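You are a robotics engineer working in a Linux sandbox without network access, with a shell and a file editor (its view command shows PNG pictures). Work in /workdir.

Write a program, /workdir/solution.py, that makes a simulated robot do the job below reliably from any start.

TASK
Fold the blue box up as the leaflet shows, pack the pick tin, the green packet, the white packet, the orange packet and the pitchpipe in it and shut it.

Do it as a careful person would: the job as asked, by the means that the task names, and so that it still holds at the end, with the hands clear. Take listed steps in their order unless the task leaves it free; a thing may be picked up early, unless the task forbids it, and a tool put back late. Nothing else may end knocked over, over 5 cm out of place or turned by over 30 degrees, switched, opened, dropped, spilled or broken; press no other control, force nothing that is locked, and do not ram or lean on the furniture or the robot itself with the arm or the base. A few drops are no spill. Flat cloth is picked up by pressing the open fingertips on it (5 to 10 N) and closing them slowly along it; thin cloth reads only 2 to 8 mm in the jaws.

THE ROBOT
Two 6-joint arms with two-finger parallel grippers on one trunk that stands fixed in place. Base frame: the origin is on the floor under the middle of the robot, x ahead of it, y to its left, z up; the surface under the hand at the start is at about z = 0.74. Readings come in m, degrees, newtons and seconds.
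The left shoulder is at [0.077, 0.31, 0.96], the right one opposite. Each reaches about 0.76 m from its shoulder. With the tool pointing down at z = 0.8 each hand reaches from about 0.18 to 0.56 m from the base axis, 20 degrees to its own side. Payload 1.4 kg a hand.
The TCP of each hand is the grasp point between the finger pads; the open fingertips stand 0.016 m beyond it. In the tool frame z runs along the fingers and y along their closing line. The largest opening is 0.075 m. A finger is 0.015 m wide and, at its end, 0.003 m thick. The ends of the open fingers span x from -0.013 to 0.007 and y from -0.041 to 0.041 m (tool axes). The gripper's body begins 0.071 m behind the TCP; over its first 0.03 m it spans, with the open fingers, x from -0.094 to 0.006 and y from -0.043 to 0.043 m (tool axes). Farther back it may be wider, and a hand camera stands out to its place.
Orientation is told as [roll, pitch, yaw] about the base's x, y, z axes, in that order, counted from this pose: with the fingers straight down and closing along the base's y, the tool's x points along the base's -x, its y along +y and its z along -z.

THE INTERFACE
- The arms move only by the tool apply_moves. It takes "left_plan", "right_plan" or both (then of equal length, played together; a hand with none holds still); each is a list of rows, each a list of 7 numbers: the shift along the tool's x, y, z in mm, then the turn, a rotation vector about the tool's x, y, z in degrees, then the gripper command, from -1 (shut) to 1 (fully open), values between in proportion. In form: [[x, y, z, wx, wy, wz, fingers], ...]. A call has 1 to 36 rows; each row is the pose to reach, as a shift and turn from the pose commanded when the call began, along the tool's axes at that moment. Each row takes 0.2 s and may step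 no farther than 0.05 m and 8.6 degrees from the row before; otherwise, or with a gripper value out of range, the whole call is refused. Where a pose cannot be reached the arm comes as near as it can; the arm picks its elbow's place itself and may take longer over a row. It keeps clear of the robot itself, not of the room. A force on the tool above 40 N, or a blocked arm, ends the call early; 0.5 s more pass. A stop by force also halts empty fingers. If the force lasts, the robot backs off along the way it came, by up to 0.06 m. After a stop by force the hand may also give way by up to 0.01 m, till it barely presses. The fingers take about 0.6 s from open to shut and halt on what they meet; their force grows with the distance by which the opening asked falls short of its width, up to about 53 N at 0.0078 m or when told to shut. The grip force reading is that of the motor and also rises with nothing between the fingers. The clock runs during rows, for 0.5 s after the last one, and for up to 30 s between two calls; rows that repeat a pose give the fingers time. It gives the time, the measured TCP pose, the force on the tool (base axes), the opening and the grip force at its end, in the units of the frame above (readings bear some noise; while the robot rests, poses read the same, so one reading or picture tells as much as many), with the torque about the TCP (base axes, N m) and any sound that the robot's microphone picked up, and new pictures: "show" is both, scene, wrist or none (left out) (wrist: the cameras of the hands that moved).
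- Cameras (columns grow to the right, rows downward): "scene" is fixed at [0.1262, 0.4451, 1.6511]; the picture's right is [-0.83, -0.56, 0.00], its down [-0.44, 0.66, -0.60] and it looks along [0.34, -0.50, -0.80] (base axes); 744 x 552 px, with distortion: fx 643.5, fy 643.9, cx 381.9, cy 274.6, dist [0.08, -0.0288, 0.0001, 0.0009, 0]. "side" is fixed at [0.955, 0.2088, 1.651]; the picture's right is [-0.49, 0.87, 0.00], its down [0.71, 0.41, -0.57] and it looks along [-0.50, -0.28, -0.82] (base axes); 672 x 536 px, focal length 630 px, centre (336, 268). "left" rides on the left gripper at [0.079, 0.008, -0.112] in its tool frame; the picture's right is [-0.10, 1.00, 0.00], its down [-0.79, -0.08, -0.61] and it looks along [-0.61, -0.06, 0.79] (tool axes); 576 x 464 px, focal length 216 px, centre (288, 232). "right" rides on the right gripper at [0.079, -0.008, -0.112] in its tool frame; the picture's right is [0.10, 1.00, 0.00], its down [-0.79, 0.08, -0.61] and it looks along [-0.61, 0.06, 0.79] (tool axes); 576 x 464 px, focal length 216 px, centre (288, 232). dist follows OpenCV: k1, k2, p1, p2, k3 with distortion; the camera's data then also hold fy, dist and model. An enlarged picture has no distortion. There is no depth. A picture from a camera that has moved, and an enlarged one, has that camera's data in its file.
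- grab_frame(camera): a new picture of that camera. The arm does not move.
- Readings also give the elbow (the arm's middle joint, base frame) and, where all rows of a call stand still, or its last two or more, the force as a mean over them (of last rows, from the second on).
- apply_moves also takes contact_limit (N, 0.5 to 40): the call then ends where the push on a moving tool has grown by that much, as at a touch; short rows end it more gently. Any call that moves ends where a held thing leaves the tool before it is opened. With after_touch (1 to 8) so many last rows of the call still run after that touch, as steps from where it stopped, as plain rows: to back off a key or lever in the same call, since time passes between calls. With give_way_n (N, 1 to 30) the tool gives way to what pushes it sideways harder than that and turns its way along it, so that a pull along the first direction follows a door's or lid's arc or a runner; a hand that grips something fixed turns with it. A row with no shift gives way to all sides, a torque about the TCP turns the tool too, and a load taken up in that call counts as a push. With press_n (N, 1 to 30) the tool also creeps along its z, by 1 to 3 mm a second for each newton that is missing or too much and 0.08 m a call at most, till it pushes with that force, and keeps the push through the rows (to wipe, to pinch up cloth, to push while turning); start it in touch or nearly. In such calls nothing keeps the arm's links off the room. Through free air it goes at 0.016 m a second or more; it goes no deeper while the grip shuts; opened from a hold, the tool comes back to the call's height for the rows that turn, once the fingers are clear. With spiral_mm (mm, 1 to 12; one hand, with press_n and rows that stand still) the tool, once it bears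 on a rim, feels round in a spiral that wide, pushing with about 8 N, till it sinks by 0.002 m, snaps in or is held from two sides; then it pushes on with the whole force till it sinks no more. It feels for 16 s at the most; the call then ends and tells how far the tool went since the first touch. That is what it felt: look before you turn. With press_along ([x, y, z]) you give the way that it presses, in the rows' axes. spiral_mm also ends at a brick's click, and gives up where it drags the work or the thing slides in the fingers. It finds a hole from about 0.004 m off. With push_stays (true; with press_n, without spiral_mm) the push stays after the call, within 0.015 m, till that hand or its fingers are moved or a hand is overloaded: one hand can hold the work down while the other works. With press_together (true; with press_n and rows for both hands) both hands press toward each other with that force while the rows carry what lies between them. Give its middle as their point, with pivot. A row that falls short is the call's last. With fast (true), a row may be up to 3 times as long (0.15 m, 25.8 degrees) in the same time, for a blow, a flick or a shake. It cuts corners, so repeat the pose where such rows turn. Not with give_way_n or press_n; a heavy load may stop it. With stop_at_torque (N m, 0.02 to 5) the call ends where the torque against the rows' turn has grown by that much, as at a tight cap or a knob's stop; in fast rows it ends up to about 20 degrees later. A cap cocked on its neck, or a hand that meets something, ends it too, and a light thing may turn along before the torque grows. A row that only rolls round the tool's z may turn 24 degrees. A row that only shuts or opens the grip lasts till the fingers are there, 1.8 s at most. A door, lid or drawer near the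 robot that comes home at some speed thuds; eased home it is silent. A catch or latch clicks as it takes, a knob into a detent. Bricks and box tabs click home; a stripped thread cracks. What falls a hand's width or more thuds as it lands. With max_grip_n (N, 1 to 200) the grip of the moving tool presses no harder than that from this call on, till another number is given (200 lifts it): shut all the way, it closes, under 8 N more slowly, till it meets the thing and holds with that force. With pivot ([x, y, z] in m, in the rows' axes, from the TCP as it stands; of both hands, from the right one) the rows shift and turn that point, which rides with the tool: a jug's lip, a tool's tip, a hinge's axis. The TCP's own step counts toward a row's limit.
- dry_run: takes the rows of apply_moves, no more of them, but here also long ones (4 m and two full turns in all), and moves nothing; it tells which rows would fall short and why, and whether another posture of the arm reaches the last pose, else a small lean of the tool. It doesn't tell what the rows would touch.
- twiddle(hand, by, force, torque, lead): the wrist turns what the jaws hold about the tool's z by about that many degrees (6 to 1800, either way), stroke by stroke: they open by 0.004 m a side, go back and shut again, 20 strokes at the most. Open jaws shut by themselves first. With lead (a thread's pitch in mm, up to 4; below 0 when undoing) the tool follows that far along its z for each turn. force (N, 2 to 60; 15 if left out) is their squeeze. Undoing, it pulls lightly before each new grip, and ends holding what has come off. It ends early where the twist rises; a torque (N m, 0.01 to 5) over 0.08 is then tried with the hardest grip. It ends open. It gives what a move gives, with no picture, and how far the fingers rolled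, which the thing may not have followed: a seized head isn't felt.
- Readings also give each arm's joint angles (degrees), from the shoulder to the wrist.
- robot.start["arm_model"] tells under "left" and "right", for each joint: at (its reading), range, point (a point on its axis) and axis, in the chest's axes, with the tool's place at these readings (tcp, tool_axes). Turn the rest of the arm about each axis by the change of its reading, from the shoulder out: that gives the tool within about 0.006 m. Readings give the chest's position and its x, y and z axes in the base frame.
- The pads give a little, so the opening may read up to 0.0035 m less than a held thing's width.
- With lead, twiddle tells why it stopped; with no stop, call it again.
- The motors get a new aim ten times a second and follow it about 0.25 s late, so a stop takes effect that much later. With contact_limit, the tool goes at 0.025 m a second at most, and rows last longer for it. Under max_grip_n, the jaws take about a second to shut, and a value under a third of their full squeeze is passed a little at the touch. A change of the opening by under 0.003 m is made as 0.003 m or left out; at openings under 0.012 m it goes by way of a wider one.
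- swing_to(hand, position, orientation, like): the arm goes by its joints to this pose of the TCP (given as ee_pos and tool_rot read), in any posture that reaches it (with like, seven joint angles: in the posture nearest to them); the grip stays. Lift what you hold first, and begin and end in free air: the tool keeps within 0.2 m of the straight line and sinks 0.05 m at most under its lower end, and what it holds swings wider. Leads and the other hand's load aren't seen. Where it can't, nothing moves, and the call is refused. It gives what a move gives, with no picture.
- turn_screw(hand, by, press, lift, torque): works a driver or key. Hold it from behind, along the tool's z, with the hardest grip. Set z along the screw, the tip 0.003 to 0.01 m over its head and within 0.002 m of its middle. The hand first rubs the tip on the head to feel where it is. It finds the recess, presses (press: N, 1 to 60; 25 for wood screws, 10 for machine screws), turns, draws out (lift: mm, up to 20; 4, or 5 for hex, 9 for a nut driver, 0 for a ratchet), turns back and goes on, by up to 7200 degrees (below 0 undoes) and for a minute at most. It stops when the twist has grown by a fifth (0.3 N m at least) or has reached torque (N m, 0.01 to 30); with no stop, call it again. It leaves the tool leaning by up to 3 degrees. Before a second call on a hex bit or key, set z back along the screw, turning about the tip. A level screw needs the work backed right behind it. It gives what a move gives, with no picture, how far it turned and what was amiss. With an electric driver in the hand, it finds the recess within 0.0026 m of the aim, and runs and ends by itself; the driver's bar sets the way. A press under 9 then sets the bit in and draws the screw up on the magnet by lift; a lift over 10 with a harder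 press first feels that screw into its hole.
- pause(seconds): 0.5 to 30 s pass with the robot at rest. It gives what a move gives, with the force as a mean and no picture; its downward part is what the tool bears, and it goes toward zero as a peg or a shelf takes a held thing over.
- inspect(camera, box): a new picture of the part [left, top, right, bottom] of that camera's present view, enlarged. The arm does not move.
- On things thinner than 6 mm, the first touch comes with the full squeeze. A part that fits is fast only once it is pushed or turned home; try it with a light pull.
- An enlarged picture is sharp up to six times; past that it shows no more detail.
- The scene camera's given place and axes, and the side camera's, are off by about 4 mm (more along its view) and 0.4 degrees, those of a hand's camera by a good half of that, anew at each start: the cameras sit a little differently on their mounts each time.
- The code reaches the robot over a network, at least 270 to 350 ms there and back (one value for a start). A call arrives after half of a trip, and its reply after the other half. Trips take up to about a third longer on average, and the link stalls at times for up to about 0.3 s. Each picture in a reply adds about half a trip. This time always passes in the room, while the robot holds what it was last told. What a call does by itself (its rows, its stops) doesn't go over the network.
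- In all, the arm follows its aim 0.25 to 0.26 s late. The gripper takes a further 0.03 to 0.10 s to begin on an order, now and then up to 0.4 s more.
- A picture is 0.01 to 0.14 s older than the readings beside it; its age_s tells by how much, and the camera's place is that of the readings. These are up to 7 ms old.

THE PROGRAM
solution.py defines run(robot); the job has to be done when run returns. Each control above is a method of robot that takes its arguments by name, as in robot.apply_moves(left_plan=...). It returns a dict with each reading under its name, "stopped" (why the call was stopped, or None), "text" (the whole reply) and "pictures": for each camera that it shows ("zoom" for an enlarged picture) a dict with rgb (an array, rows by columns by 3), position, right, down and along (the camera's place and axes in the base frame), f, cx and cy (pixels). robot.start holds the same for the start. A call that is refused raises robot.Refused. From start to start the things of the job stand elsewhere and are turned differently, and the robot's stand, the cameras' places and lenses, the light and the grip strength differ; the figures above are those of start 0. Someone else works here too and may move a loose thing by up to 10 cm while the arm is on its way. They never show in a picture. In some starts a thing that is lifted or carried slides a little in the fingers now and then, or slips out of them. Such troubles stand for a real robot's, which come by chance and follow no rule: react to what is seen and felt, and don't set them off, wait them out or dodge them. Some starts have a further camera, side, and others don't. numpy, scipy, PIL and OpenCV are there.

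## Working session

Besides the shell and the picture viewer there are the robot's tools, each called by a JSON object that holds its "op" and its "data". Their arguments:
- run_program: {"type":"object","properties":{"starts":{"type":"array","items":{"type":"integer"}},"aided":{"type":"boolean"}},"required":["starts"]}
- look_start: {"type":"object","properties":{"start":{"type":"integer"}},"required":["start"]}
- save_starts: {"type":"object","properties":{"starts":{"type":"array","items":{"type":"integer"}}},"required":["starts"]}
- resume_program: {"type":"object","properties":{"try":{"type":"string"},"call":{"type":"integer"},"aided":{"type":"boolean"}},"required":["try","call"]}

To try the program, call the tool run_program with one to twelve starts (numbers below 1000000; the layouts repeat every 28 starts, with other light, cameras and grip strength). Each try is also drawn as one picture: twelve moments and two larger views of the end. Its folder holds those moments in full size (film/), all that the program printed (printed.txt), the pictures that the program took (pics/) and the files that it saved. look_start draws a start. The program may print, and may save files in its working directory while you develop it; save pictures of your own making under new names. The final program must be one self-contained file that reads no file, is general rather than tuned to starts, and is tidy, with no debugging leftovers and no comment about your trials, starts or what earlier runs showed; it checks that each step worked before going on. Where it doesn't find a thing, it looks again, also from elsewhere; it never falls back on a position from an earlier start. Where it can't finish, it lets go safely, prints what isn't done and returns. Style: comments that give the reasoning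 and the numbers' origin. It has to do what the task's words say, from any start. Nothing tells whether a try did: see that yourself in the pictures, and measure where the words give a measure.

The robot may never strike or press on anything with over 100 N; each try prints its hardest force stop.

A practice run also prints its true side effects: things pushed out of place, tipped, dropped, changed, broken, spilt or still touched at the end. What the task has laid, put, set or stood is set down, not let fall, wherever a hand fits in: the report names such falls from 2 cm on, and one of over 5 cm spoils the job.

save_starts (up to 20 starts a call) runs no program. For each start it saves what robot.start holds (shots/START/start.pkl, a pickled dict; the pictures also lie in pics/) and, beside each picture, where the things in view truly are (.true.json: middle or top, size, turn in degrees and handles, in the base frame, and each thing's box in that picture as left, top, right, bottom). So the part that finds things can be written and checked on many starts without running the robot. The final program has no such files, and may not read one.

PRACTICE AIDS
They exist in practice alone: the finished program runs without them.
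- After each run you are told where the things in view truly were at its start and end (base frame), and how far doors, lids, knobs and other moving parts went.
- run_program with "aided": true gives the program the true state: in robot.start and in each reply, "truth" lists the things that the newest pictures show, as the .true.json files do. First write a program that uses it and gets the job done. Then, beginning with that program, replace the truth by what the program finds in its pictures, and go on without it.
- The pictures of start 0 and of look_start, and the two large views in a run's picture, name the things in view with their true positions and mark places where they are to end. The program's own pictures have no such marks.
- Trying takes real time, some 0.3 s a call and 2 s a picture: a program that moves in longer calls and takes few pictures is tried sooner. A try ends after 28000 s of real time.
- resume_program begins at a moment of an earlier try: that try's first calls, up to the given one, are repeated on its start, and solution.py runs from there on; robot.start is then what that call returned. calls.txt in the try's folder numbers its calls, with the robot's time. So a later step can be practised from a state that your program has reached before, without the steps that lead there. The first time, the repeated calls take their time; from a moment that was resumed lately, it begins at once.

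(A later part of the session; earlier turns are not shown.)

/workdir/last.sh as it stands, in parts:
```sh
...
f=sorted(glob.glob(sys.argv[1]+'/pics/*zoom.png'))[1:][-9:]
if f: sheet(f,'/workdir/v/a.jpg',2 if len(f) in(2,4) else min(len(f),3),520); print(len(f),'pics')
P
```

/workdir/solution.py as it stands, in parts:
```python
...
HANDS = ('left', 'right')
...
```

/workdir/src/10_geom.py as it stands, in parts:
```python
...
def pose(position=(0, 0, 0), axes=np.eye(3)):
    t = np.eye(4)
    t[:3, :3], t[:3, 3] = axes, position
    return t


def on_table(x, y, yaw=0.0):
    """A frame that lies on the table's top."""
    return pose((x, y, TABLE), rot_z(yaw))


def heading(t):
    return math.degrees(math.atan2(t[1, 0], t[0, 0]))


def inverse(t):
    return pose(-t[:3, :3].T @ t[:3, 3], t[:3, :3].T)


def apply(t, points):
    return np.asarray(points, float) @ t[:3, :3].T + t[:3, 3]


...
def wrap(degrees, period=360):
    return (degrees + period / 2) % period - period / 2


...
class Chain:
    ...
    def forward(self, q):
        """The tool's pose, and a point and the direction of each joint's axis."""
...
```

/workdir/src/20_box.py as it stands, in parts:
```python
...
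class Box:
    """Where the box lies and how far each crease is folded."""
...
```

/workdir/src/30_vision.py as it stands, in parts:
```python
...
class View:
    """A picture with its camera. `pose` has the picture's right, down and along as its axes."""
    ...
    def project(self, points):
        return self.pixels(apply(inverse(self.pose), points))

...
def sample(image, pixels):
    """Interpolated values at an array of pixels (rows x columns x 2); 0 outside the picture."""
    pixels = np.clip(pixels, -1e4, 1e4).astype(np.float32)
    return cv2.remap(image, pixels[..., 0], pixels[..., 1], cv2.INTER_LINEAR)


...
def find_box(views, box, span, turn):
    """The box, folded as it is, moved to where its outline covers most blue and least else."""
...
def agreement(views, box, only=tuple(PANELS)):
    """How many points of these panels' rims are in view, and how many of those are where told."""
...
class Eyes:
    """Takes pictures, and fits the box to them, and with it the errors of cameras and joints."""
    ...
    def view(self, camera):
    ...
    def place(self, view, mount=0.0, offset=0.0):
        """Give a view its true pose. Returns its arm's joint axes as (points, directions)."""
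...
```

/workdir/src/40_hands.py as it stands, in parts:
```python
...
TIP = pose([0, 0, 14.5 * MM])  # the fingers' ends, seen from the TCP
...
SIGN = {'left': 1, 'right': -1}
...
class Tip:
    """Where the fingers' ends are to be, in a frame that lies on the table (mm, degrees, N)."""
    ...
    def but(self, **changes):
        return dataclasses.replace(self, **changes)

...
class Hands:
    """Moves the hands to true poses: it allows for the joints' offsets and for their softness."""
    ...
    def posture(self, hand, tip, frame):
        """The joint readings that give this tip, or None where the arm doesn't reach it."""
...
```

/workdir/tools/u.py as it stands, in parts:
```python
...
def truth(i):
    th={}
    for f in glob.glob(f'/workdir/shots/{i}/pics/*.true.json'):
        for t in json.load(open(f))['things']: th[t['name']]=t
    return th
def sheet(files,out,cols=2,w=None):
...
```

View /workdir/v/lay.png

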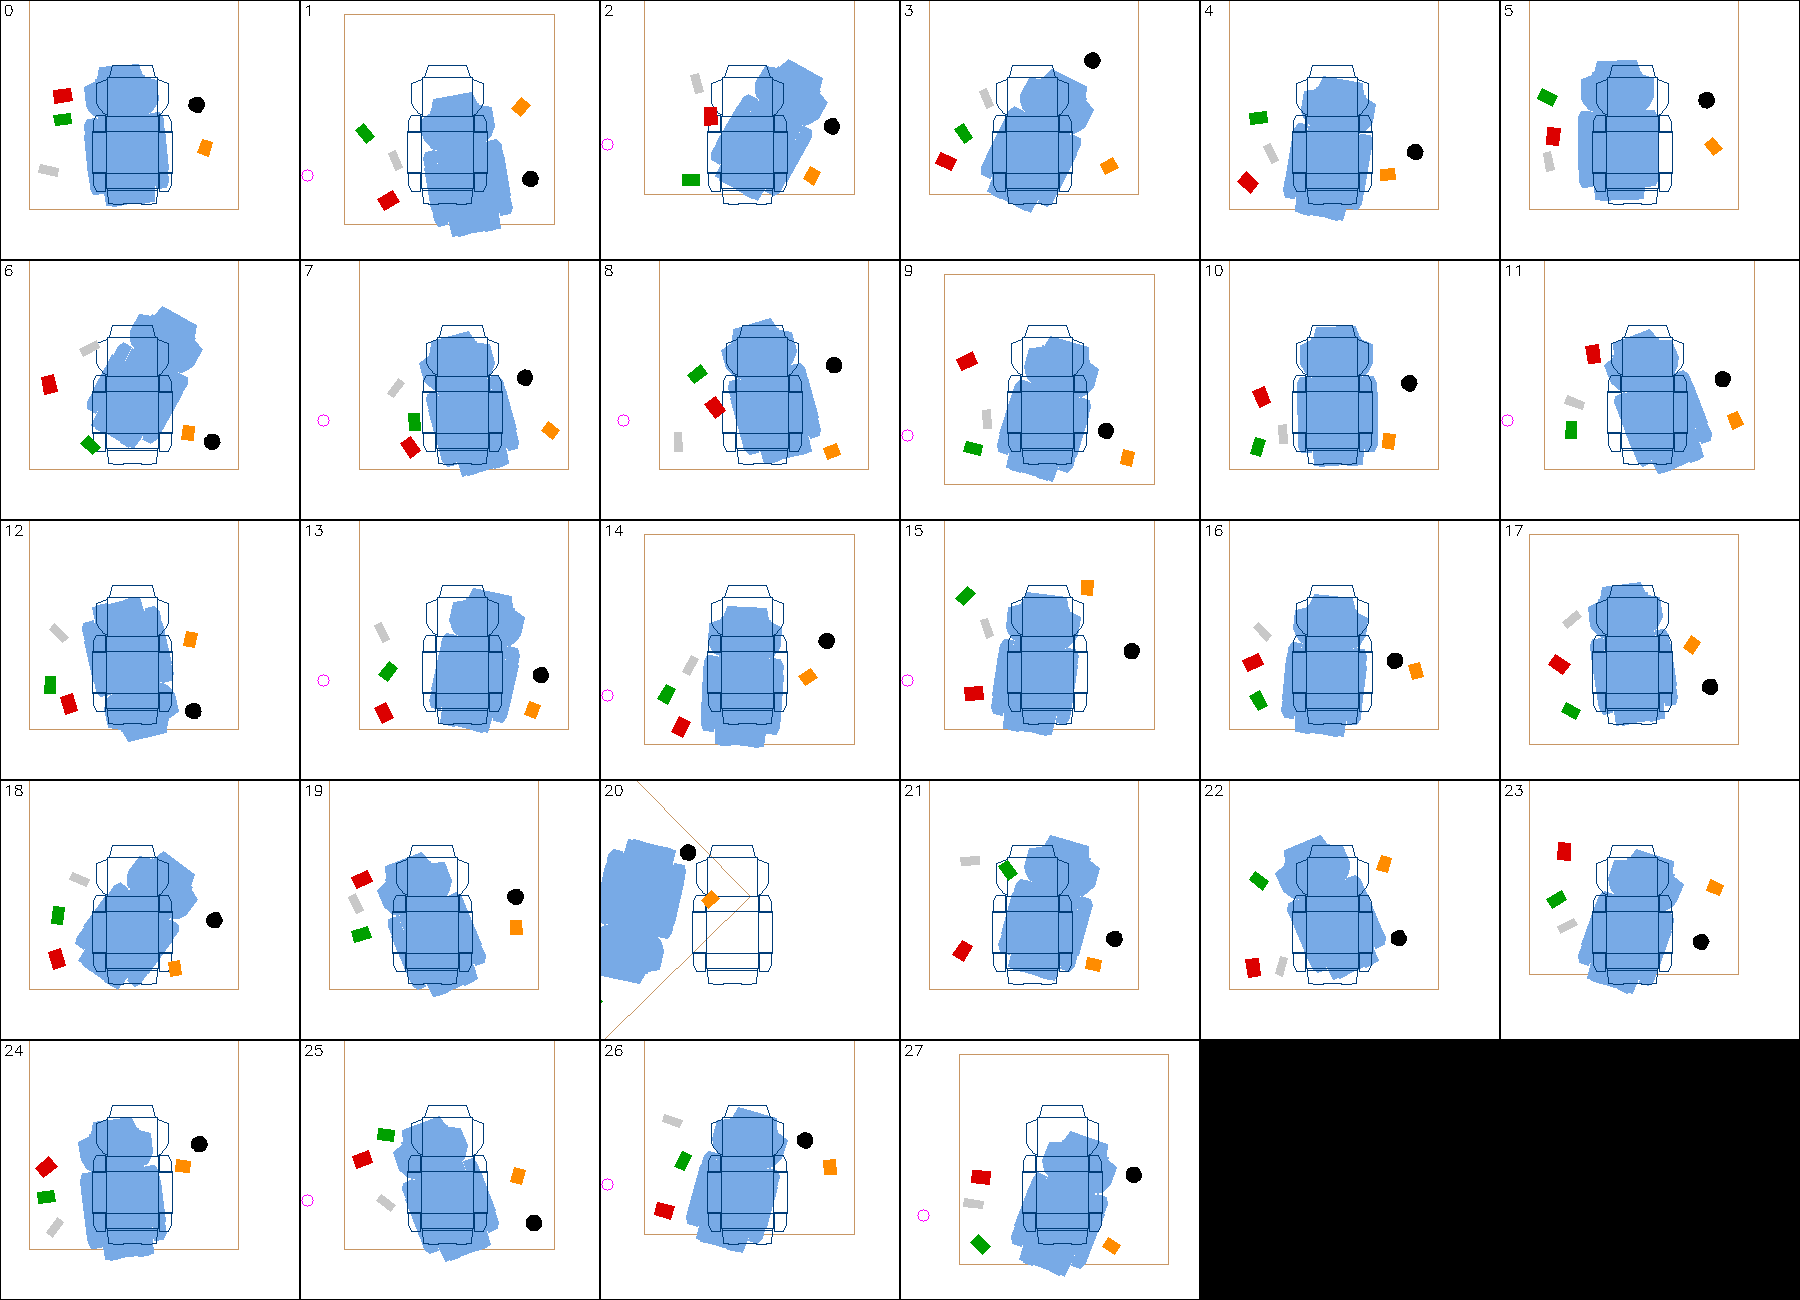

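```bash
cd /workdir && ls -l --time-style=full-iso runs/006_start0 runs/006_start5 runs/005_start0 runs/007_start0| cut -c24-140 | head -50; for r in 038 039 040 041 042; do echo "## $r"; cut -c1-170 runs/${r}_start0/printed.txt | head -24; done; sed -n '/^def run/,$p' runs/041*/solution.py;  cat exp/e5.py | head -30; sed -n '/^def run/,$p' runs/006_start0/solution.py
```

```text
t     792 1970-01-01 00:00:00.000000000 +0000 calls.txt
t    4096 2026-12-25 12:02:38.375415594 +0000 film
t 1268904 1970-01-01 00:00:00.000000000 +0000 film.png
t    4096 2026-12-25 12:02:28.718289790 +0000 pics
t    9365 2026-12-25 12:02:29.750825479 +0000 printed.txt
t    1911 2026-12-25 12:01:41.102051339 +0000 solution.py



t 29743184 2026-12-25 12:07:26.547426126 +0000 calib.pkl
t      816 1970-01-01 00:00:00.000000000 +0000 calls.txt
t     4096 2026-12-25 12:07:38.215426553 +0000 film
t  1473861 1970-01-01 00:00:00.000000000 +0000 film.png
t  3938918 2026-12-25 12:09:10.467429924 +0000 fit.pkl
t     4096 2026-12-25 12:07:23.447331263 +0000 pics
t        0 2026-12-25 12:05:27.143039956 +0000 printed.txt
t     7412 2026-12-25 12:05:26.731421747 +0000 solution.py



t 29743426 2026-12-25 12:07:26.531426126 +0000 calib.pkl
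t      816 1970-01-01 00:00:00.000000000 +0000 calls.txt
t     4096 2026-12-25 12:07:37.435426524 +0000 film
t  1435259 1970-01-01 00:00:00.000000000 +0000 film.png
t  3938794 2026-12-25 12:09:15.291430101 +0000 fit.pkl
t     4096 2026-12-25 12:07:23.788777773 +0000 pics
t        0 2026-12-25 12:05:26.921528599 +0000 printed.txt
t     7412 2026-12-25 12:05:26.503638274 +0000 solution.py



t      454 1970-01-01 00:00:00.000000000 +0000 calls.txt
t 12989076 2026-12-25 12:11:18.467434603 +0000 f.pkl
t     4096 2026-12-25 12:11:26.003434878 +0000 film
t  1177953 1970-01-01 00:00:00.000000000 +0000 film.png
t     4096 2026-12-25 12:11:18.412049718 +0000 pics
t        0 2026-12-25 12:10:47.665819241 +0000 printed.txt
t     7231 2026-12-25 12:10:47.281489334 +0000 solution.py
## 038
resync left
110 start  l(10,36,0)w0F(-1,2,23) r(-107,-47,76)w0F(-8,-2,2)  
111 c  l(10,36,0)w0F(-1,2,23) r(-58,-45,73)w20F(-4,-1,5) box(2,-1,1)0/0  inner:39 top:14 rfe:91 front:87
112 (78, 95, -8, 45, 6, 35, 2, 1)  l(10,36,0)w0F(0,2,23) r(-62,-44,61)w46F(-3,-2,8) box(2,-1,1)0/0  ls:73 rfe:106 top:17 inner:47 front:95 lfe:106
113 (80, 105, -5, 55, 8, 35, 2, 2)  l(10,35,0)w0F(-1,3,23) r(-65,-45,56)w55F(-4,-1,22) box(2,-1,1)0/0  rfe:110 inner:53 lfe:111 rs:74
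## 039
resync left
102 start  r(-142,-45,79)w72F(2,1,-1) box(-1,-3,2)-1/0 
106 pinch  l(2,84,2)w2F(4,-3,12) r(-139,-45,79)w0F(-2,0,0) box(-0,-2,1)0/0  ls:88
107 entry  l(2,84,2)w2F(2,-2,11) r(-185,-44,2)w0F(0,0,2) box(-0,-2,1)0/0 
108 a  l(3,84,2)w2F(3,-2,12) r(-159,-47,30)w0F(-4,0,-2) box(3,-1,1)2/0  inner:21 top:8 front:7
109 b  l(3,84,2)w2F(2,-2,12) r(-106,-46,77)w0F(-6,-1,1) box(4,-1,1)2/0  inner:31 top:13 front:43
110 c  l(3,84,2)w2F(3,-2,11) r(-65,-46,69)w20F(-6,0,4) box(4,-1,1)2/0  inner:22 top:9 rfe:93 front:91
111 (78, 95, -8, 45, 6, 35, 2, 3)  l(3,84,2)w2F(2,-1,11) r(-71,-45,58)w45F(-4,-1,10) box(4,-1,1)2/0  top:30 rfe:101 inner:33 lfe:94 rs:74
112 (80, 105, -5, 55, 8, 35, 2, 4)  l(3,84,2)w2F(2,-1,12) r(-73,-45,51)w55F(-2,0,11) box(4,-1,1)2/0  top:51 rfe:109 lfe:95 rs:81
113 (82, 118, -5, 55, 8, 35, 2, 4)  l(3,84,2)w2F(2,-1,11) r(-75,-44,39)w55F(1,-1,8) box(4,-1,1)2/0  rfe:92 top:88 front:89 lfe:92 rs:89
115 (84, 135, -3, 50, 7, 35, 2, 2)  l(3,84,2)w2F(2,-1,12) r(-70,-44,30)w50F(-1,0,8) box(4,-1,1)2/0  rfe:90 top:93 inner:47 lfe:90
117 f  l(2,85,2)w2F(0,-2,10) r(-59,-43,23)w30F(-1,0,4) box(2,-1,1)1/0  inner:51
119 g  l(2,85,2)w2F(1,-1,10) r(-62,-42,21)w16F(-2,3,18)   top:82 inner:82
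121 off  l(2,85,2)w2F(1,0,12) r(-68,-55,89)w40F(1,0,-1)   inner:44 rfe:84 top:52 front:51 rs:74
## 040
118 start  l(2,85,2)w2F(1,-1,11) r(-59,-42,23)w30F(-2,-1,5) box(2,-1,1)1/0 
119 a  l(2,86,2)w2F(2,-1,11) r(-59,-42,12)w25F(0,1,6)   inner:64
120 (8, 21)  l(2,86,2)w2F(1,-1,11) r(-61,-41,11)w22F(2,1,9)   inner:69
121 (9, 17)  l(2,86,2)w2F(1,0,11) r(-62,-42,12)w19F(2,1,6)   inner:84 top:81
122 (10, 13)  l(2,86,2)w2F(1,0,12) r(-63,-42,12)w16F(-5,0,5)   inner:96 top:74
TROUBLE (11, 9) stopped in row 3 (right hand): the held thing left the tool; the commanded pose is now the measured one
123 (11, 9)  l(3,85,4)w2F(0,0,3) r(-66,-41,12)w8F(0,2,2)   inner:109 top:71
Traceback (most recent call last):
  File "solution.py", line 424, in run
    d.go((z,w),step=6,dwell=0.4,right=O(z,w))
    ~~~~^^^^^^^^^^^^^^^^^^^^^^^^^^^^^^^^^^^^^
  File "solution.py", line 381, in go
    try: s.hands.go(s.box,ways,step,turn,dwell)
         ~~~~~~~~~~^^^^^^^^^^^^^^^^^^^^^^^^^^^^
  File "solution.py", line 308, in go
    self.play({h: r + [r[-1]] * round(dwell / 0.2) for h, r in rows.items()}, **options)
    ~~~~~~~~~^^^^^^^^^^^^^^^^^^^^^^^^^^^^^^^^^^^^^^^^^^^^^^^^^^^^^^^^^^^^^^^^^^^^^^^^^^^
  File "solution.py", line 324, in play
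    raise Trouble(self.reply['stopped'] or 'an arm fell short')
<run_path>.Trouble: stopped in row 3 (right hand): the held thing left the tool; the commanded pose is now the measured one
## 041
clock: 261.9
left_ee_pos: [0.4216, 0.0042, 0.7596]
left_tool_rot: [-1.0, -5.5, 5.4]
left_ft_force: [-0.8, 0.2, 3.3]
left_mean force: [0.34, -0.46, 12.28]
left_torque: [-0.05, -0.44, 0.05]
left_grip_width: 0.0022
left_gripper_force: 53.1
left_joint angles: [36.7, 58.6, 0.0, 67.1, 49.5, 93.0, 42.0]
left_elbow: [0.257, 0.153, 1.0971]
right_ee_pos: [0.3672, -0.1376, 0.7662]
right_tool_rot: [1.5, -9.1, 95.2]
right_ft_force: [-0.5, -0.3, 0.8]
right_mean force: [1.76, 1.39, 3.0]
right_torque: [-0.05, 0.22, -0.04]
right_grip_width: 0.0084
right_gripper_force: 52.6
right_joint angles: [30.1, 33.8, 0.0, 111.7, 32.0, 81.1, -65.0]
right_elbow: [0.2041, -0.2159, 1.179]
right joints allow a turn about the tool's z of: [190.0, -50.0]
chest position: [-0.0001, 0.0, 0.9601]
chest axes: [[1.0, 0.0, 0.0001], [0.0, 1.0, 0.0], [-0.0001, 0.0, 1.0]]
stopped in row 3 (right hand): the held thing left the tool; the commanded pose is now the measured one
123 start  l(3,85,4)w2F(-1,0,3) r(-66,-41,12)w8F(-1,0,1)  
## 042
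132 start  l(6,153,107)w30F(3,-2,0) box(1,-7,1)2/0 
134 pinch  l(-13,88,3)w2F(0,1,18)  
   ! heard: click, click
136 top  l(-13,87,3)w2F(0,1,17) r(-70,-52,48)w0F(1,-3,18)   top:80 inner:98
137 top off  l(-13,88,3)w2F(-1,1,16) r(59,-170,71)w0F(-6,1,1)  
138 lift  l(-14,88,28)w2F(2,-2,-3) r(59,-170,72)w0F(-3,1,1) box(-1,3,23)0/3 
139 carry  l(-15,91,28)w2F(3,-4,-2) r(101,-152,50)w0F(1,0,-1) box(-1,4,23)1/3 
141 under  l(-15,91,28)w2F(1,-2,-1) r(109,-75,5)w0F(1,-1,1) box(-1,4,23)1/3 
142 down  l(-15,87,3)w3F(0,4,22) r(111,-78,3)w0F(-3,-2,2) box(0,0,9)0/5  ls:92 back:4
[array([111., -76.,   6.]), array([106., -75.,  16.]), array([ 96., -73.,  26.]), array([ 85., -72.,  31.]), array([ 78., -72.,  33.])]
144 55  l(-15,87,3)w2F(-1,3,21) r(108,-82,9)w0F(-3,-1,-3) box(1,0,8)0/4 
145 82  l(-15,87,3)w2F(-1,2,21) r(78,-73,31)w0F(-3,0,1) box(0,-1,6)0/3  back:1
146 91  l(-15,87,3)w2F(-1,2,20) r(76,-73,31)w0F(-3,1,1) box(0,-1,5)0/3  rbe:97
148 back  l(-15,87,3)w2F(0,1,21) r(107,-145,74)w0F(4,0,-2) box(0,-1,5)0/2  rbe:91
150 over  l(-15,87,3)w2F(-1,1,20) r(90,-51,49)w0F(0,1,1) box(0,-1,5)0/2 
151 lay  l(-14,87,3)w2F(0,1,20) r(115,-52,3)w0F(-9,-6,21)   ls:89
152 laid  l(-14,87,3)w2F(0,1,20) r(94,-111,104)w0F(4,1,-1)  
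def run(robot):
    d=Dev(robot,123); H=d.hands; print(robot.start['text'][:1500]); d.rep('start'); d.setbox()
    d.go('shut',dwell=0.4,right=Tip((-68.5,-45,10),(0,-8),90,0)); print(H.reply['text'][:300]); d.z('side',(-70,-20,20),130)
    d.go('off',right=[Tip((-68,-45,12),(0,-8),90,40),Tip((-68,-55,90),(0,-8),90,40)]); d.z('side',(-70,-20,20),130)
    d.go('offl',left=[Tip((5,86.5,4),(-8,0),0,30),Tip((5,90,70),(-8,5),0,30),Tip((5,150,110),(-8,15),0,30)]); d.z('side',(0,0,20),200)
    d.go('offr',right=Tip((-68,-150,120),(0,-8),90,40)); d.z('side',(0,0,20),130); d.z('scene',(0,0,20),130)
import time
def run(robot):
    t0=time.time()
    g=X(robot); P=g.P; g.n=47
    def arc(t,r=36,off=5,tilt=None):
        c,s=math.cos(math.radians(t)),math.sin(math.radians(t))
        return P('right',[-10,-(86.5+r*c+off*s),max(4,1.5+r*s-off*c)],45-min(t,90)*0.1-max(0,t-110)*0.4)
    g.grip={'left':-1,'right':-1}
    g.cmd={'left':P('left',[-10,20,3],-25,F=(0,0,-14)),'right':arc(10)}
    now=10
    for t,hold in ((115,0),(115,0),(115,3),(115,10),(115,25),(175,0),(195,3)):
        g.move(right=[arc(u) for u in np.arange(now+15,t+1,15)]); g.rep(t)
        if hold: g.wait(hold,'held %d'%hold)
        back=max(t-120,25)
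        g.move(right=[arc(u,36 if u>120 else 40) for u in np.arange(t-15,back-1,-15)]); g.rep('back %d'%back); now=back
    g.move(right=P('right',[-10,-150,70],25)); g.rep('away')
    print(time.time()-t0)
def run(robot):
    g=Rig(robot); data=[]
    ch={h:Chain(robot.start,h) for h in HANDS}
    rng=np.random.default_rng(0)
    bx=[t for t in robot.start['truth'] if t['name']=='blue box'][0]
    for h,s in (('right',-1),('left',1)):
        g.swing(h,tool([0.33,0.2*s,0.93]))
        g.move(grip={h:-1})
    for h,s in (('right',-1),('left',1)):
        n=0
        while n<16:
            T=tool([rng.uniform(.35,.55),s*rng.uniform(0.0,.14)-0.03,rng.uniform(.78,.87)],-s*rng.uniform(0,35),rng.uniform(-30,10),rng.uniform(-60,60)-s*20)
            q,ok=ch[h].solve(T,np.array(g.last[h+'_joint angles'])[Chain.USED],5)
            if not ok: continue
            r=g.move(**{h:T},show='wrist'); n+=1
            data.append((h,r)); 
        g.move(**{h:tool([0.33,0.2*s,0.93])})
    pickle.dump((robot.start,data),open('calib.pkl','wb'))
```

```bash
cd /workdir && for r in 025 051 052 053 058 059; do echo "## $r"; cut -c1-150 runs/${r}_start0/printed.txt | head -26; done; sed -n '/^def run/,$p' runs/025*/solution.py; sed -n '/^def run/,$p' runs/053*/solution.py | head -12; cat exp/s10.py;  python3 - <<'E'
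import pickle,numpy as np
for i in range(28):
    st=pickle.load(open(f'/workdir/shots/{i}/start.pkl','rb'))
    print(i,np.round(st['pictures']['scene']['position'],2),np.round(st['pictures']['side']['position'],2),np.round(st['left_ee_pos'],2),np.round(st['right_ee_pos'],2))
E
```

```text
## 025
44 hold l[-10.2  22.8   0.3] F[ 2  0 16] r[ -10.6 -149.8    6.7] F[-3  1  2] [0.433, -0.086, 0.741] -85.0 0 rs:20 ls:18 
45 70 l[-10.3  22.8   0.3] F[ 1  1 17] r[  -9.7 -111.7   26.7] F[ 5 -5 -4] [0.433, -0.086, 0.741] -85.0 0 rs:52 ls:18 
46 back 10 l[-10.3  22.7   0.3] F[ 1  3 15] r[ -10.5 -122.8    3.6] F[-5  2  1] [0.433, -0.086, 0.741] -85.0 0 rs:24 ls:18 
47 wait l[-10.2  22.6   0.3] F[ 1  1 16] r[ -10.4 -122.8    3.6] F[-3  0  1] [0.433, -0.086, 0.741] -85.0 0 rs:24 ls:18 
48 100 l[-10.2  22.6   0.3] F[ 0  1 14] r[ -9.7 -95.9  31.8] F[ 3 -6 -1] [0.433, -0.086, 0.741] -85.0 0 rs:74 ls:18 
49 back 10 l[-10.4  22.6   0.4] F[ 0  1 16] r[ -10.  -123.     4.3] F[-2  1  2] [0.433, -0.086, 0.741] -85.0 0 rs:36 ls:18 
50 wait l[-10.3  22.6   0.4] F[-1  2 15] r[ -10.1 -123.1    4.3] F[-1  1  1] [0.433, -0.086, 0.741] -85.0 0 rs:36 ls:18 
51 130 l[-10.3  22.6   0.4] F[ 0  2 14] r[-10.1 -76.6  28.3] F[ 3 -6  1] [0.433, -0.086, 0.741] -85.0 0 rs:111 ls:18 
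52 wait l[-10.3  22.6   0.4] F[ 0  2 15] r[-10.4 -76.2  28.1] F[ 1 -4  2] [0.433, -0.086, 0.741] -85.0 0 rs:112 ls:18 
53 back 40 l[-10.4  22.5   0.4] F[ 0  2 15] r[  -8.8 -118.1   20.6] F[-5  0  2] [0.433, -0.086, 0.741] -85.0 0 rs:64 ls:18 
54 wait l[-10.3  22.5   0.4] F[ 0  2 15] r[  -8.7 -118.1   20.6] F[-4  2  2] [0.433, -0.086, 0.741] -85.0 0 rs:64 ls:18 
55 160 l[-10.3  22.6   0.4] F[ 0  1 15] r[-10.3 -61.8  22.9] F[ 1 -6  9] [0.433, -0.086, 0.741] -85.0 0 rs:138 ls:18 rfe:-5 rbe:-5 
56 back 70 l[-10.4  22.5   0.4] F[-1  2 16] r[ -10.1 -103.4   32.7] F[-4  1  2] [0.433, -0.086, 0.741] -85.0 0 rs:72 ls:18 
57 wait l[-10.4  22.5   0.4] F[ 0  2 15] r[  -9.8 -103.5   32.7] F[-3  1  1] [0.433, -0.086, 0.741] -85.0 0 rs:72 ls:18 
58 away l[-10.3  22.5   0.4] F[-1  1 15] r[ -10.8 -147.6   68.7] F[ 6  0 -1] [0.433, -0.086, 0.741] -85.0 0 ls:18 rs:72 
59 wait l[-10.3  22.4   0.4] F[ 0  2 15] r[ -10.6 -147.6   69.1] F[ 0  0 -1] [0.433, -0.086, 0.741] -85.0 0 ls:18 rs:72 
82.84046053886414
## 051
132 start  l(6,153,107)w30F(3,-2,0) box(1,-7,1)2/0 
134 pinch  r(22,-87,14)w2F(-2,-1,2)  
135 carry  r(27,-84,24)w2F(4,2,-3) box(4,2,14)0/8  top:76 back:4
136 90  r(-31,-87,55)w2F(-2,0,4) box(-46,1,73)1/89  back:89 inner:103
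137 0  r(23,-85,14)w2F(1,-1,2) box(2,2,2)0/0  back:38 lbe:90
138 free  box(2,2,1)0/0 
140 hold  l(-32,22,2)w60F(1,1,28)  
141 fork  l(-32,22,1)w60F(1,3,26) r(222,-35,107)w72F(-4,-2,1)  
143 a  l(-32,22,1)w60F(-1,2,28) r(236,-33,95)w55F(5,2,4)   lid flap:18 lid:3
145 b  l(-32,22,1)w60F(1,2,27) r(246,-32,77)w50F(6,2,0)   lid flap:38
147 c  l(-32,22,1)w60F(0,3,28) r(255,-32,56)w42F(2,-1,3)   lid flap:51
148 d  l(-32,22,1)w60F(0,3,28) r(252,-34,39)w8F(-1,-1,2)   lid flap:95 lid:-0
150 off  l(-32,22,1)w60F(0,3,28)   back:9
151 end   
## 052
151 start   
152 up  l(191,34,86)w0F(-9,4,0) r(192,-134,90)w0F(-1,1,2)   lid flap:52
153 under  l(189,14,41)w0F(-5,3,1) r(192,-115,5)w0F(1,0,2)  
154 held  l(188,14,-6)w0F(-7,8,27) r(192,-118,3)w0F(0,-1,0) box(1,0,15)0/11  rw:9 lw:2
156 85  l(188,14,-6)w0F(-8,8,28) r(192,-107,22)w0F(0,-13,1) box(1,0,15)0/11  rw:37
157 160  l(188,14,-5)w0F(-8,8,28) r(190,-110,8)w0F(1,-19,7) box(1,0,15)0/11  rw:16
159 off  l(188,14,-5)w0F(-8,8,28) r(191,-109,86)w0F(1,0,-2) box(1,0,15)0/11  rw:26
160 free  l(191,12,83)w0F(-5,4,-1) r(192,-109,87)w0F(0,1,-1)   back:11
161 up  l(189,135,85)w0F(4,-1,0) r(190,-31,89)w0F(-2,0,2)  
162 under  l(190,114,3)w0F(-7,2,3) r(190,-11,44)w0F(0,-1,1)  
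163 held  l(192,117,2)w0F(-4,2,1) r(190,-13,0)w0F(-7,-5,27) box(1,0,16)0/12  lw:14
165 85  l(190,105,22)w0F(-2,11,2) r(190,-13,0)w0F(-6,-5,26) box(1,0,16)0/12  lw:41
166 160  l(190,54,9)w0F(-2,4,4) r(190,-12,0)w0F(-6,-6,26) box(1,0,16)0/12  lw:170
168 off  l(191,110,84)w0F(1,0,-2) r(190,-12,0)w0F(-6,-5,27) box(1,0,16)0/12  lw:98
169 free  l(191,110,85)w0F(0,0,-2) r(192,-11,86)w0F(0,0,-2)  
170 end   
## 053
170 start   
171 up  l(190,32,86)w0F(0,0,1) r(191,-137,92)w0F(-2,1,2)  
172 held  l(186,15,-5)w0F(-8,8,29) r(191,-132,17)w0F(2,0,1) box(1,0,16)0/12 
173 85  l(186,16,-6)w0F(-8,8,28) r(191,-87,30)w0F(0,-6,0) box(1,0,16)0/12  rw:77
174 160  l(186,15,-6)w0F(-8,7,28) r(190,-55,13)w0F(2,-2,4) box(2,0,16)0/12  rw:161
175 off  l(186,15,-6)w0F(-9,7,29) r(192,-110,87)w0F(-1,0,-2) box(2,0,16)0/12  rw:92
176 free  l(191,12,82)w0F(0,1,-2) r(192,-110,87)w0F(0,0,-2)  
[array([289., -35.,  44.]), array([226., -35., 130.]), array([140., -35., 180.]), array([ 57., -35., 190.]), array([ -3., -35., 172.]), array([-39., -
177 over  l(-70,56,79)w0F(-1,2,2) r(295,-36,95)w0F(-9,-2,0)  
178 held  l(-66,53,53)w0F(-5,4,12) r(297,-36,46)w0F(-1,0,1) box(4,-4,1)1/0  top:78 inner:101
180 k2  l(-67,53,53)w0F(-2,2,12) box(4,-4,1)1/0  lid flap:57 lid:6
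182 k4  l(-67,53,53)w0F(-2,2,11) box(4,-4,2)1/0  top:80 inner:99 lid:26
184 k6  l(-67,53,53)w0F(-1,1,10) box(4,-4,1)1/0  lid flap:61 lid:52
## 058
181 start  l(-78,125,85)w0F(1,-2,-2) r(-56,-34,112)w0F(-1,-1,3) box(3,-2,1)-1/0 
TROUBLE round the left hand does not reach [ 0.45  -0.142  0.76 ]
181 round  l(-83,126,85)w0F(1,-2,-2) r(-59,-33,112)w0F(-1,-1,3)  
Traceback (most recent call last):
  File "solution.py", line 447, in run
    d.go('round',left=[Tip((0,150,90),(-15,35),-40,30),Tip((105,110,80),(-6,30),0,50),t.shifted(20,30,60),t.shifted(14,0,20)]); d.setbox()
    ~~~~^^^^^^^^^^^^^^^^^^^^^^^^^^^^^^^^^^^^^^^^^^^^^^^^^^^^^^^^^^^^^^^^^^^^^^^^^^^^^^^^^^^^^^^^^^^^^^^^^^^^^^^^^^^^^^^^^^^^^^
  File "solution.py", line 385, in go
    try: s.hands.go(s.box,ways,step,turn,dwell)
         ~~~~~~~~~~^^^^^^^^^^^^^^^^^^^^^^^^^^^^
  File "solution.py", line 297, in go
    goal = {h: (self.command(h, tip, frame), tip.width) for h, tip in tips.items()}
                ~~~~~~~~~~~~^^^^^^^^^^^^^^^
  File "solution.py", line 288, in command
    raise Trouble(f'the {hand} hand does not reach {np.round(tip.pose(frame)[:3, 3], 3)}')
<run_path>.Trouble: the left hand does not reach [ 0.45  -0.142  0.76 ]
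## 059
181 start  l(-78,125,85)w0F(1,-2,-2) r(-56,-34,112)w0F(-1,-1,3) box(3,-2,1)-1/0 
182 round  l(95,-22,34)w56F(-8,4,0) r(-59,-33,112)w0F(0,0,2)   back:90
183 anchor  l(86,-20,12)w55F(-3,5,21) r(-59,-34,111)w0F(1,0,2) box(-2,1,1)2/0  lid flap:52 lid:59
w 28.697488751506512
184 open  l(86,-20,12)w55F(1,4,21) r(-45,-36,118)w29F(-2,-2,0) box(-0,1,1)3/0 
186 s85 1  l(86,-20,12)w55F(0,3,21) r(-49,-34,102)w29F(-2,-3,2) box(-0,1,1)4/0  lid flap:62 lid:65
187 s98 2  l(86,-20,12)w55F(0,4,22) r(-47,-37,94)w29F(-2,0,3) box(-0,-0,1)4/0  lid flap:71 lid:67
188 s106 3  l(86,-20,12)w55F(1,4,21) r(-45,-39,90)w29F(-4,-3,3) box(2,-1,1)5/0  lid flap:75
189 s106 5  l(86,-20,12)w55F(0,4,21) r(-44,-39,90)w29F(-5,-4,1) box(2,-1,1)6/0  lid flap:76
190 s106 7  l(86,-20,12)w55F(0,4,22) r(-42,-39,92)w29F(-5,-2,0) box(2,-1,1)6/0  lid flap:81
191 s106 9  l(86,-20,12)w55F(0,3,22) r(-39,-39,94)w29F(-4,1,0) box(2,-1,1)6/0  lid flap:88
193 l70  l(86,-20,12)w55F(-1,4,21) r(-42,-39,85)w29F(-4,-1,5) box(2,-1,1)6/0  lid flap:92 lid:70
194 l75  l(86,-20,12)w55F(0,4,20) r(-42,-37,76)w29F(-2,2,-1) box(2,-1,1)6/0  lid flap:103 top:80 inner:99
195 l79  l(86,-20,12)w55F(0,4,21) r(-43,-37,68)w29F(-3,0,0) box(2,-1,1)6/0  lid flap:104 lid:75
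197 loff  l(100,129,88)w50F(6,-2,-1) r(-41,-34,71)w29F(0,0,-2) box(6,2,1)6/0  lid flap:92 lid:79
198 turn  l(100,130,88)w50F(5,-3,-1) r(-47,-30,68)w29F(-2,-2,2) box(6,3,1)6/0  lid:84
200 press  l(100,130,88)w50F(3,-1,-1) r(-54,-32,49)w29F(0,0,2) box(2,0,1)6/0  lid flap:86 lid:93
202 up  l(100,130,89)w50F(2,-1,-1) box(2,0,1)6/0 
205 end  l(100,130,89)w50F(1,-1,0) box(2,0,1)6/0  back:87
def run(robot):
    t0=time.time()
    g=X(robot); P=g.P; g.n=40
    g.swing('right',P('right',[-10,-150,70],25))
    g.swing('left',P('left',[-110,150,150],-20))
    g.move(left=[P('left',[-10,20,60],-25),P('left',[-10,20,12],-25)],right=[P('right',[-10,-150,40],45),P('right',[-10,-150,6],45)],grip={'left':-1,'right':-1},max_grip_n=200)
    g.move(left=[P('left',[-10,20,3],-25),P('left',[-10,20,3],-25,F=(0,0,-14))],step=0.008); g.rep('hold')
    def arc(t,r=36,off=5):
        c,s=math.cos(math.radians(t)),math.sin(math.radians(t))
        return P('right',[-10,-(86.5+r*c+off*s),max(4,1.5+r*s-off*c)],45-min(t,90)*0.1)
    now=-5
    for t in (70,100,130,160):
        g.move(right=[arc(u) for u in np.arange(now+15,t+1,15)]); g.rep(t)
        if t==130: g.wait(5)
        back=max(t-90,10)
        g.move(right=[arc(u) for u in np.arange(t-15,back-1,-15)]); g.rep('back %d'%back); now=back
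        g.wait(2)
    g.move(right=P('right',[-10,-150,70],25)); g.rep('away')
    g.wait(8)
    print(time.time()-t0)
def run(robot):
    d=Dev(robot,170); H=d.hands; d.setbox(); d.rep('start')
    w='right'; s=SIGN[w]; o=OTHER[w]; W=wing_way(w)
    t=Tip((192,-s*12,3),(-28,-s*27)); u=W[0].shifted(0,s*12,0)
    d.go('up',**{o:t.shifted(0,-s*20,85),w:u.shifted(0,s*10,85)})
    d.go('held',step=15,**{o:[t.shifted(0,0,40),t.shifted(0,0,10),t,t.but(push=(0,0,-22))],w:u.shifted(0,s*5,10)})
    d.go('85',step=8,**{w:[u]+W[:4]}); d.go('160',step=8,dwell=3,**{w:W[4:]})
    d.go('off',step=15,**{w:[W[5].shifted(0,0,3),W[4].shifted(0,0,8),W[3].shifted(0,s*8,20),W[3].shifted(0,s*20,60)]})
    d.go('free',step=15,**{o:[t,t.shifted(0,0,30),t.shifted(0,0,85)]}); d.setbox()
    # close
    h=Tip((-68,55,50),(-33,40),-80)
    K=[hook(12,0,54,22,-24,0),hook(30,8,60,22,-24),hook(50,18,64,22,-24),hook(70,25,66,22,-24),hook(85,30,68,22,-26),hook(90,42,70,22,-30),hook(90,52,74,22,-32,2)]
def wing_way(h):
    s=SIGN[h]; n=h+' wing'
    return [behind(n,{n:th},192,s*(81.8+r),(-24,s*L),f) for th,r,L,f in ((40,25,30,2),(60,27,27,3),(85,28,24,5),(110,29,18,6),(135,30,12,8),(150,30,10,9),(160,30,10,10))]
def run(robot):
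    d=Dev(robot,151); H=d.hands; d.setbox(); d.rep('start')
    for w in ('right','left'):
        s=SIGN[w]; o=OTHER[w]; W=wing_way(w)
        t=Tip((192,-s*12,3),(-28,-s*27))
        u=Tip((192,s*114,4),(-24,s*32))
        d.go('up',**{o:t.shifted(0,-s*20,85),w:u.shifted(0,s*20,85)}); d.setbox()
        d.go('under',step=20,**{w:[u.shifted(0,s*22,25),u.shifted(0,s*20,2),u],o:t.shifted(0,0,40)})
        d.go('held',step=8,**{o:[t.shifted(0,0,10),t,t.but(push=(0,0,-22))]}); d.z('side',(190,0,20),150)
        d.go('85',step=8,**{w:W[:3]}); d.go('160',step=8,dwell=3,**{w:W[3:]}); d.z('side',(190,0,20),150)
        d.go('off',step=15,**{w:[W[4].shifted(0,0,3),W[3].shifted(0,0,8),W[2].shifted(0,s*8,20),W[2].shifted(0,s*20,60)]})
        d.go('free',step=15,**{o:[t,t.shifted(0,0,30),t.shifted(0,0,85)]})
    d.go('end',right=Tip((150,-120,130),(-20,-10)),left=Tip((50,150,150),(-15,10))); d.z('side',(130,0,20),200); d.z('scene',(200,0,20),150)
0 [0.13 0.45 1.65] [0.96 0.21 1.65] [0.27 0.44 1.  ] [ 0.31 -0.14  0.99]
1 [0.65 0.56 1.62] [0.08 0.77 1.88] [0.3  0.38 0.95] [ 0.31 -0.24  0.95]
2 [0.47 0.38 1.54] [1.03 0.09 1.54] [0.27 0.05 0.95] [ 0.35 -0.26  0.95]
3 [0.14 0.47 1.64] [-0.15  0.83  2.23] [0.28 0.44 1.  ] [ 0.35 -0.18  0.95]
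4 [0.65 1.2  2.12] [0.32 0.67 1.58] [0.27 0.44 0.99] [ 0.35 -0.18  0.95]
5 [0.14 0.45 1.67] [0.93 0.89 2.29] [0.27 0.45 1.01] [ 0.29 -0.16  1.02]
6 [0.31 0.64 1.45] [0.73 1.22 1.89] [0.32 0.09 0.95] [ 0.33 -0.21  0.95]
7 [0.77 0.66 1.41] [-0.84  1.21  2.08] [0.31 0.37 0.95] [ 0.28 -0.35  0.95]
8 [0.61 0.69 1.47] [0.24 0.22 1.78] [0.3  0.38 0.95] [ 0.32 -0.29  0.98]
9 [0.81 0.61 1.49] [-0.57  1.36  2.26] [0.29 0.41 0.98] [ 0.33 -0.22  0.95]
10 [0.9  0.22 1.56] [ 0.41 -0.27  1.74] [0.26 0.07 1.01] [ 0.33 -0.21  0.99]
11 [0.07 0.61 1.93] [0.9  0.25 1.65] [0.3  0.4  0.95] [ 0.32 -0.23  0.95]
12 [0.03 0.52 1.73] [0.96 0.29 1.73] [0.34 0.51 0.95] [ 0.34 -0.2   0.95]
13 [0.42 0.55 1.61] [ 0.95 -0.42  1.61] [0.31 0.38 0.95] [ 0.36 -0.37  0.95]
14 [0.16 0.55 1.37] [0.74 0.6  1.83] [0.27 0.04 0.95] [ 0.28 -0.19  1.02]
15 [0.62 1.02 1.71] [-0.34  1.07  1.95] [0.28 0.43 0.95] [ 0.36 -0.21  0.95]
16 [0.13 0.47 1.64] [0.59 0.93 1.8 ] [0.27 0.45 0.98] [ 0.34 -0.2   0.95]
17 [0.45 0.6  1.5 ] [0.46 1.17 1.99] [0.31 0.12 0.99] [ 0.29 -0.17  1.02]
18 [0.83 0.64 1.83] [0.13 0.88 1.56] [0.31 0.12 0.95] [ 0.33 -0.22  0.95]
19 [0.18 0.5  1.64] [ 0.9  -0.32  1.64] [0.28 0.44 0.95] [ 0.32 -0.23  0.95]
20 [0.95 0.5  1.62] [0.51 0.1  1.78] [0.34 0.39 0.95] [0.27 0.03 0.95]
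21 [0.57 0.79 1.42] [0.63 1.36 1.92] [0.36 0.47 0.95] [ 0.34 -0.2   0.95]
22 [0.26 0.64 1.42] [0.16 1.04 2.08] [0.26 0.07 1.01] [ 0.33 -0.21  0.95]
23 [0.46 0.6  1.65] [0.41 1.05 2.25] [0.35 0.5  0.95] [ 0.3  -0.14  0.97]
24 [-0.04  0.3   1.69] [0.82 0.72 1.98] [0.26 0.45 1.  ] [ 0.34 -0.19  0.97]
25 [0.47 0.71 1.58] [0.96 1.16 2.09] [0.37 0.45 0.95] [ 0.32 -0.23  0.95]
26 [0.44 0.6  1.64] [ 0.99 -0.36  1.64] [0.28 0.43 0.95] [ 0.3  -0.15  1.02]
27 [0.02 0.39 1.63] [0.68 0.52 1.63] [0.3  0.39 0.95] [ 0.33 -0.33  0.95]
```

```bash
cd /workdir && cat > tools/load.py <<'E'
import sys,time,os
os.environ['OMP_NUM_THREADS']=os.environ['OPENBLAS_NUM_THREADS']='1'
sys.path.insert(0,'/workdir/tools')
from u import *
exec(''.join(open(f).read() for f in sorted(glob.glob('/workdir/src/[1-5]*.py'))))
np.set_printoptions(precision=1,suppress=True,linewidth=200)
E
cat > /tmp/t2.py <<'E'
exec(open('/workdir/tools/load.py').read())
class R:
    def __init__(s,st): s.start=st
    def grab_frame(s,camera): return s.next
for n in (0,5):
    st,data=pickle.load(open(f'/workdir/runs/006_start{n}/calib.pkl','rb')); t=truth(n)['blue box']; ref=None
    for sub in (range(16),range(0,5),range(5,10),range(10,15),range(0,3)):
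        r=R(st); H=Hands(r); E=Eyes(r,H); V=[]
        for c in E.fixed: r.next=st; V.append(E.view(c))
        box,sc=find_box(V,Box(on_table(.45,-.05),{}),.3,180)
        for k,(h,rep) in enumerate(data):
            if k%16 in sub: r.next=rep; V.append(E.view(h))
        t0=time.time(); box=E.fit(V,box,{},(25,18,12,8,5,3,2),learn=True); t1=time.time()
        tips=[Tip((a,b,5),l,y) for a,b,l,y in ((0,130,(0,25),0),(-110,90,(-10,30),0),(110,90,(-16,30),0),(-150,45,(-10,8),-90))]
        P=[]
        for h in HANDS:
            s=SIGN[h]
            for tp in tips:
                tp=tp.but(place=np.multiply(tp.place,(1,s,1)),lean=np.multiply(tp.lean,(1,s)),yaw=tp.yaw*s)
                if ref is None: Q=globals().setdefault('QQ',{}); Q[h,tp.place[0]]=H.posture(h,tp,box.frame,20)
                P.append((inverse(box.frame)@H.chain[h].forward(QQ[h,tp.place[0]]+H.offset[h])[0]@TIP)[:3,3]*1000)
        P=np.array(P); ref=P if ref is None else ref
        print(n,len(sub),f'{t1-t0:.1f}s',apply(inverse(box.frame),t['centre'])[:2]*1000,round(wrap(heading(box.frame)-t['yaw']-90),1),H.offset['left'],H.offset['right'],'tip err',np.abs(P-ref).max(0),[agreement([v],box) for v in V[:4]] if len(sub)==16 else '')
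E
python3 /tmp/t2.py 2>&1 | sed 's/np.int64//g'
```

```text
0 16 1.9s [-5.5  2.8] 0.1 [ 0.9 -0.1  0.5 -2.2  1.6  1.3] [ 0.1 -0.3  0.3 -1.7  1.4 -0.4] tip err [0. 0. 0.] [((353), (352)), ((347), (345)), ((265), (252)), ((213), (213))]
0 5 0.5s [-5.3  1.7] 0.2 [ 0.7 -0.5  0.6 -1.9  1.7  1.2] [ 0.2 -0.  -0.1 -1.6  1.3 -0.3] tip err [1.5 0.8 2.3] 
0 5 0.5s [-6.7  1.6] 0.5 [ 0.8 -0.2  0.6 -2.2  1.8  1.6] [ 0.3  0.1 -0.2 -1.4  1.4 -0.7] tip err [1.4 1.2 1.3] 
0 5 0.6s [-5.9  0.7] 0.2 [ 0.6 -0.6  1.  -2.3  1.6  1.1] [ 0.5 -0.2 -0.1 -1.4  1.5 -0.1] tip err [1.  0.9 1.5] 
0 3 0.3s [-5.9  1.4] 0.4 [ 0.6 -0.5  0.3 -1.7  1.8  1.2] [ 0.3  0.  -0.3 -1.4  1.3 -0.4] tip err [2.5 1.7 3.3] 
5 16 1.9s [-5.6  0.1] 0.5 [-0.2 -0.1  0.4 -1.8 -0.8 -1.6] [-0.2 -0.2  0.4 -1.1  0.1  1.9] tip err [0. 0. 0.] [((346), (345)), ((345), (342)), ((287), (274)), ((214), (213))]
5 5 0.5s [-5.5 -0.1] 0.5 [-0.2 -0.4  0.5 -1.6 -0.6 -1.6] [-0.2 -0.4  0.5 -1.1 -0.2  1.8] tip err [0.4 0.8 1.6] 
5 5 0.5s [-5.7  0.1] 0.6 [-0.  -0.   0.4 -1.9 -0.6 -1.4] [-0.1 -0.1  0.2 -0.8  0.1  1.7] tip err [0.5 1.3 0.8] 
5 5 0.6s [-4.8 -1.8] 0.4 [-0.4 -0.5  1.  -2.1 -0.8 -1.9] [ 0.1 -0.5  0.4 -1.   0.   2.3] tip err [0.9 1.2 2.8] 
5 3 0.4s [-6.1 -0.4] 0.6 [-0.4 -0.1  0.  -1.5 -0.7 -1.8] [-0.2 -0.4  0.3 -0.9 -0.2  1.8] tip err [2.  1.6 2.1] 
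```

```bash
cd /workdir && cat >> /tmp/t2.py <<'E'
        if n==0 and len(sub)==16:
            OFF0={'left':np.array([0.96,-0.59,1.37,-2.32,1.68,0.79]),'right':np.array([0.73,-0.56,1.09,-2.01,1.43,-0.5])}
            B=on_table(*t['centre'][:2],t['yaw']+90)
            print(np.array([(inverse(B)@H.chain[h].forward(QQ[h,tp.place[0]]+OFF0[h])[0]@TIP)[:3,3]*1000 for h in HANDS for tp in tips])-P); print(E.mount)
            print([ (v.pose[:3,3]-v.seat[:3,3])*1000 for v in V[:2]])
            sys.exit()
E
python3 /tmp/t2.py 2>&1 | sed 's/np.int64//g'; cat exp/t_cal3.py | head -40
```

```text
0 16 2.0s [-5.5  2.8] 0.1 [ 0.9 -0.1  0.5 -2.2  1.6  1.3] [ 0.1 -0.3  0.3 -1.7  1.4 -0.4] tip err [0. 0. 0.] [((353), (352)), ((347), (345)), ((265), (252)), ((213), (213))]
[[ 1.7 -1.3 -0.2]
 [ 1.7 -0.2 -0.5]
 [ 2.1 -1.4 -0.4]
 [ 3.8  0.2 -0. ]
 [ 2.3  1.  -0.8]
 [ 0.9 -0.6 -0.7]
 [ 2.2  2.3 -1.1]
 [ 1.3 -3.1 -0.8]]
{'side': array([-3.4,  2.1,  2.4, -0.1,  0. ,  0.2]), 'scene': array([ 0.4, -6. ,  1.9,  0.3, -0. ,  0.3]), 'left': array([-0.8,  2.6, -1. , -0.2,  0.1,  0.1]), 'right': array([-0.2,  0.6, -1.3, -0.1, -0.1, -0.1])}
[array([ 1.9, -2.8, -3.2]), array([ 3. , -5.2,  2.2])]
import sys,pickle
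exec(''.join(open(f'/workdir/src/{f}.py').read() for f in('10_geom','20_box','30_vision')))
np.set_printoptions(precision=3,suppress=True,linewidth=200)
def levers(ch,q):
    t,p,a=ch.forward(q)
    coms=[(p[1]+p[2])/2,(p[2]+p[3])/2,(p[3]+p[4])/2,p[5],apply(t,[-.044,0,-.11])]; m=[1.5,1.0,.45,.35,.7]
    tau=np.zeros(6)
    for j in range(1,6):
        for k in range(j-1,5): tau[j]+=np.cross(coms[k]-p[j],[0,0,-9.8*m[k]])@a[j]
    return tau
sets=[]
for d in sys.argv[1:]:
    _,start,out=pickle.load(open(d+'/fit.pkl','rb'))
    for hand in HANDS:
        ch=Chain(start,hand); o=[x for x in out if x[0]==hand]
        Q=np.array([ch.solve(x[2],x[1],0)[0] for x in o])
        G=np.array([levers(ch,q) for q in Q]); D=np.sign(np.diff(Q,axis=0,prepend=Q[:1]))
        sets.append((ch,Q,G,D,o))
print(sets[0][2][:5])
for mode in ('none','k','k+dir','k+dir+sg','k+dir+sg+gain'):
    def f(X,raw=False):
        r=[];pri=[]; sh=X[-24:]
        for i,(ch,Q,G,D,o) in enumerate(sets):
            x=X[i*15:i*15+15]
            for q,g,dd,z in list(zip(Q,G,D,o))[1:]:
                dq=x[:6].copy()
                if 'k' in mode: dq+=sh[:6]*g
                if 'dir' in mode: dq+=sh[6:12]*dd
                if 'sg' in mode: dq+=sh[12:18]*np.tanh(g/.1)
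                if 'gain' in mode: dq+=sh[18:24]*(q-[20,40,90,40,90,0])/100
                T=ch.forward(q+dq)[0]@pose(x[6:9]*MM,rot_vec(x[9:12]))
                T=pose([x[12]*MM,x[13]*MM,0])@turn_about(np.array([.43,-.05,0]),(0,0,1),x[14])@T
                r.append(np.r_[(apply(z[3],[0,0,.016])-apply(T,[0,0,.016]))*1000,3*vec_rot(z[3][:3,:3]@T[:3,:3].T)])
            pri+=[x[:6]*.1,x[6:9]*.2,x[9:12]*2,x[12:]*2]
        if raw: return np.array(r)
        return np.r_[np.ravel(r),np.concatenate(pri),sh*.5]
    s=least_squares(f,np.zeros(15*len(sets)+24),max_nfev=6); r=f(s.x,True)
    print(mode,r.std(0)*[1,1,1,1/3,1/3,1/3],'\n',s.x[-24:].reshape(4,6)); print(s.x[:-24].reshape(-1,15)[:,:12].round(2))
```

```bash
cd /workdir && cat > /tmp/t3.py <<'E'
exec(open('/workdir/tools/load.py').read())
OX={2:.05,3:.05,23:.05,26:.05,1:-.05,9:-.05,14:-.05,17:-.05,27:-.05}
OY={**{i:-.05 for i in(1,2,9,11,14,15,25,26)},**{i:-.1 for i in (7,8,13,27)}}
ims=[]
for i,c in ((0,'scene'),(14,'scene'),(27,'scene'),(17,'scene'),(6,'scene'),(3,'scene')):
    st=pickle.load(open(f'/workdir/shots/{i}/start.pkl','rb')); p=st['pictures'][c]; v=View(p,c)
    F=on_table(.24+OX.get(i,0),-.435+OY.get(i,0))
    x,y=np.meshgrid(np.arange(.8,-.1,-.002),np.arange(.9,-.1,-.002),indexing='ij'); P=apply(F,np.stack([x,y,0*x],-1))
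    im=sample(np.ascontiguousarray(p['rgb'][:,:,::-1]),v.project(P))
    for k in range(0,9):
        im[int((.8-k*.1)/.002),::3]=(0,0,255); im[::3,int((.9-k*.1)/.002)]=(0,0,255)
        cv2.putText(im,str(k),(2,int((.8-k*.1)/.002)),0,.4,(0,255,255)); cv2.putText(im,str(k),(int((.9-k*.1)/.002),445),0,.4,(0,255,255))
    cv2.putText(im,str(i),(30,20),0,.7,(0,255,0),2); ims.append(im)
sheet(ims,'/workdir/v/a.jpg',3)
E
python3 /tmp/t3.py
```

```text
(no output)
```

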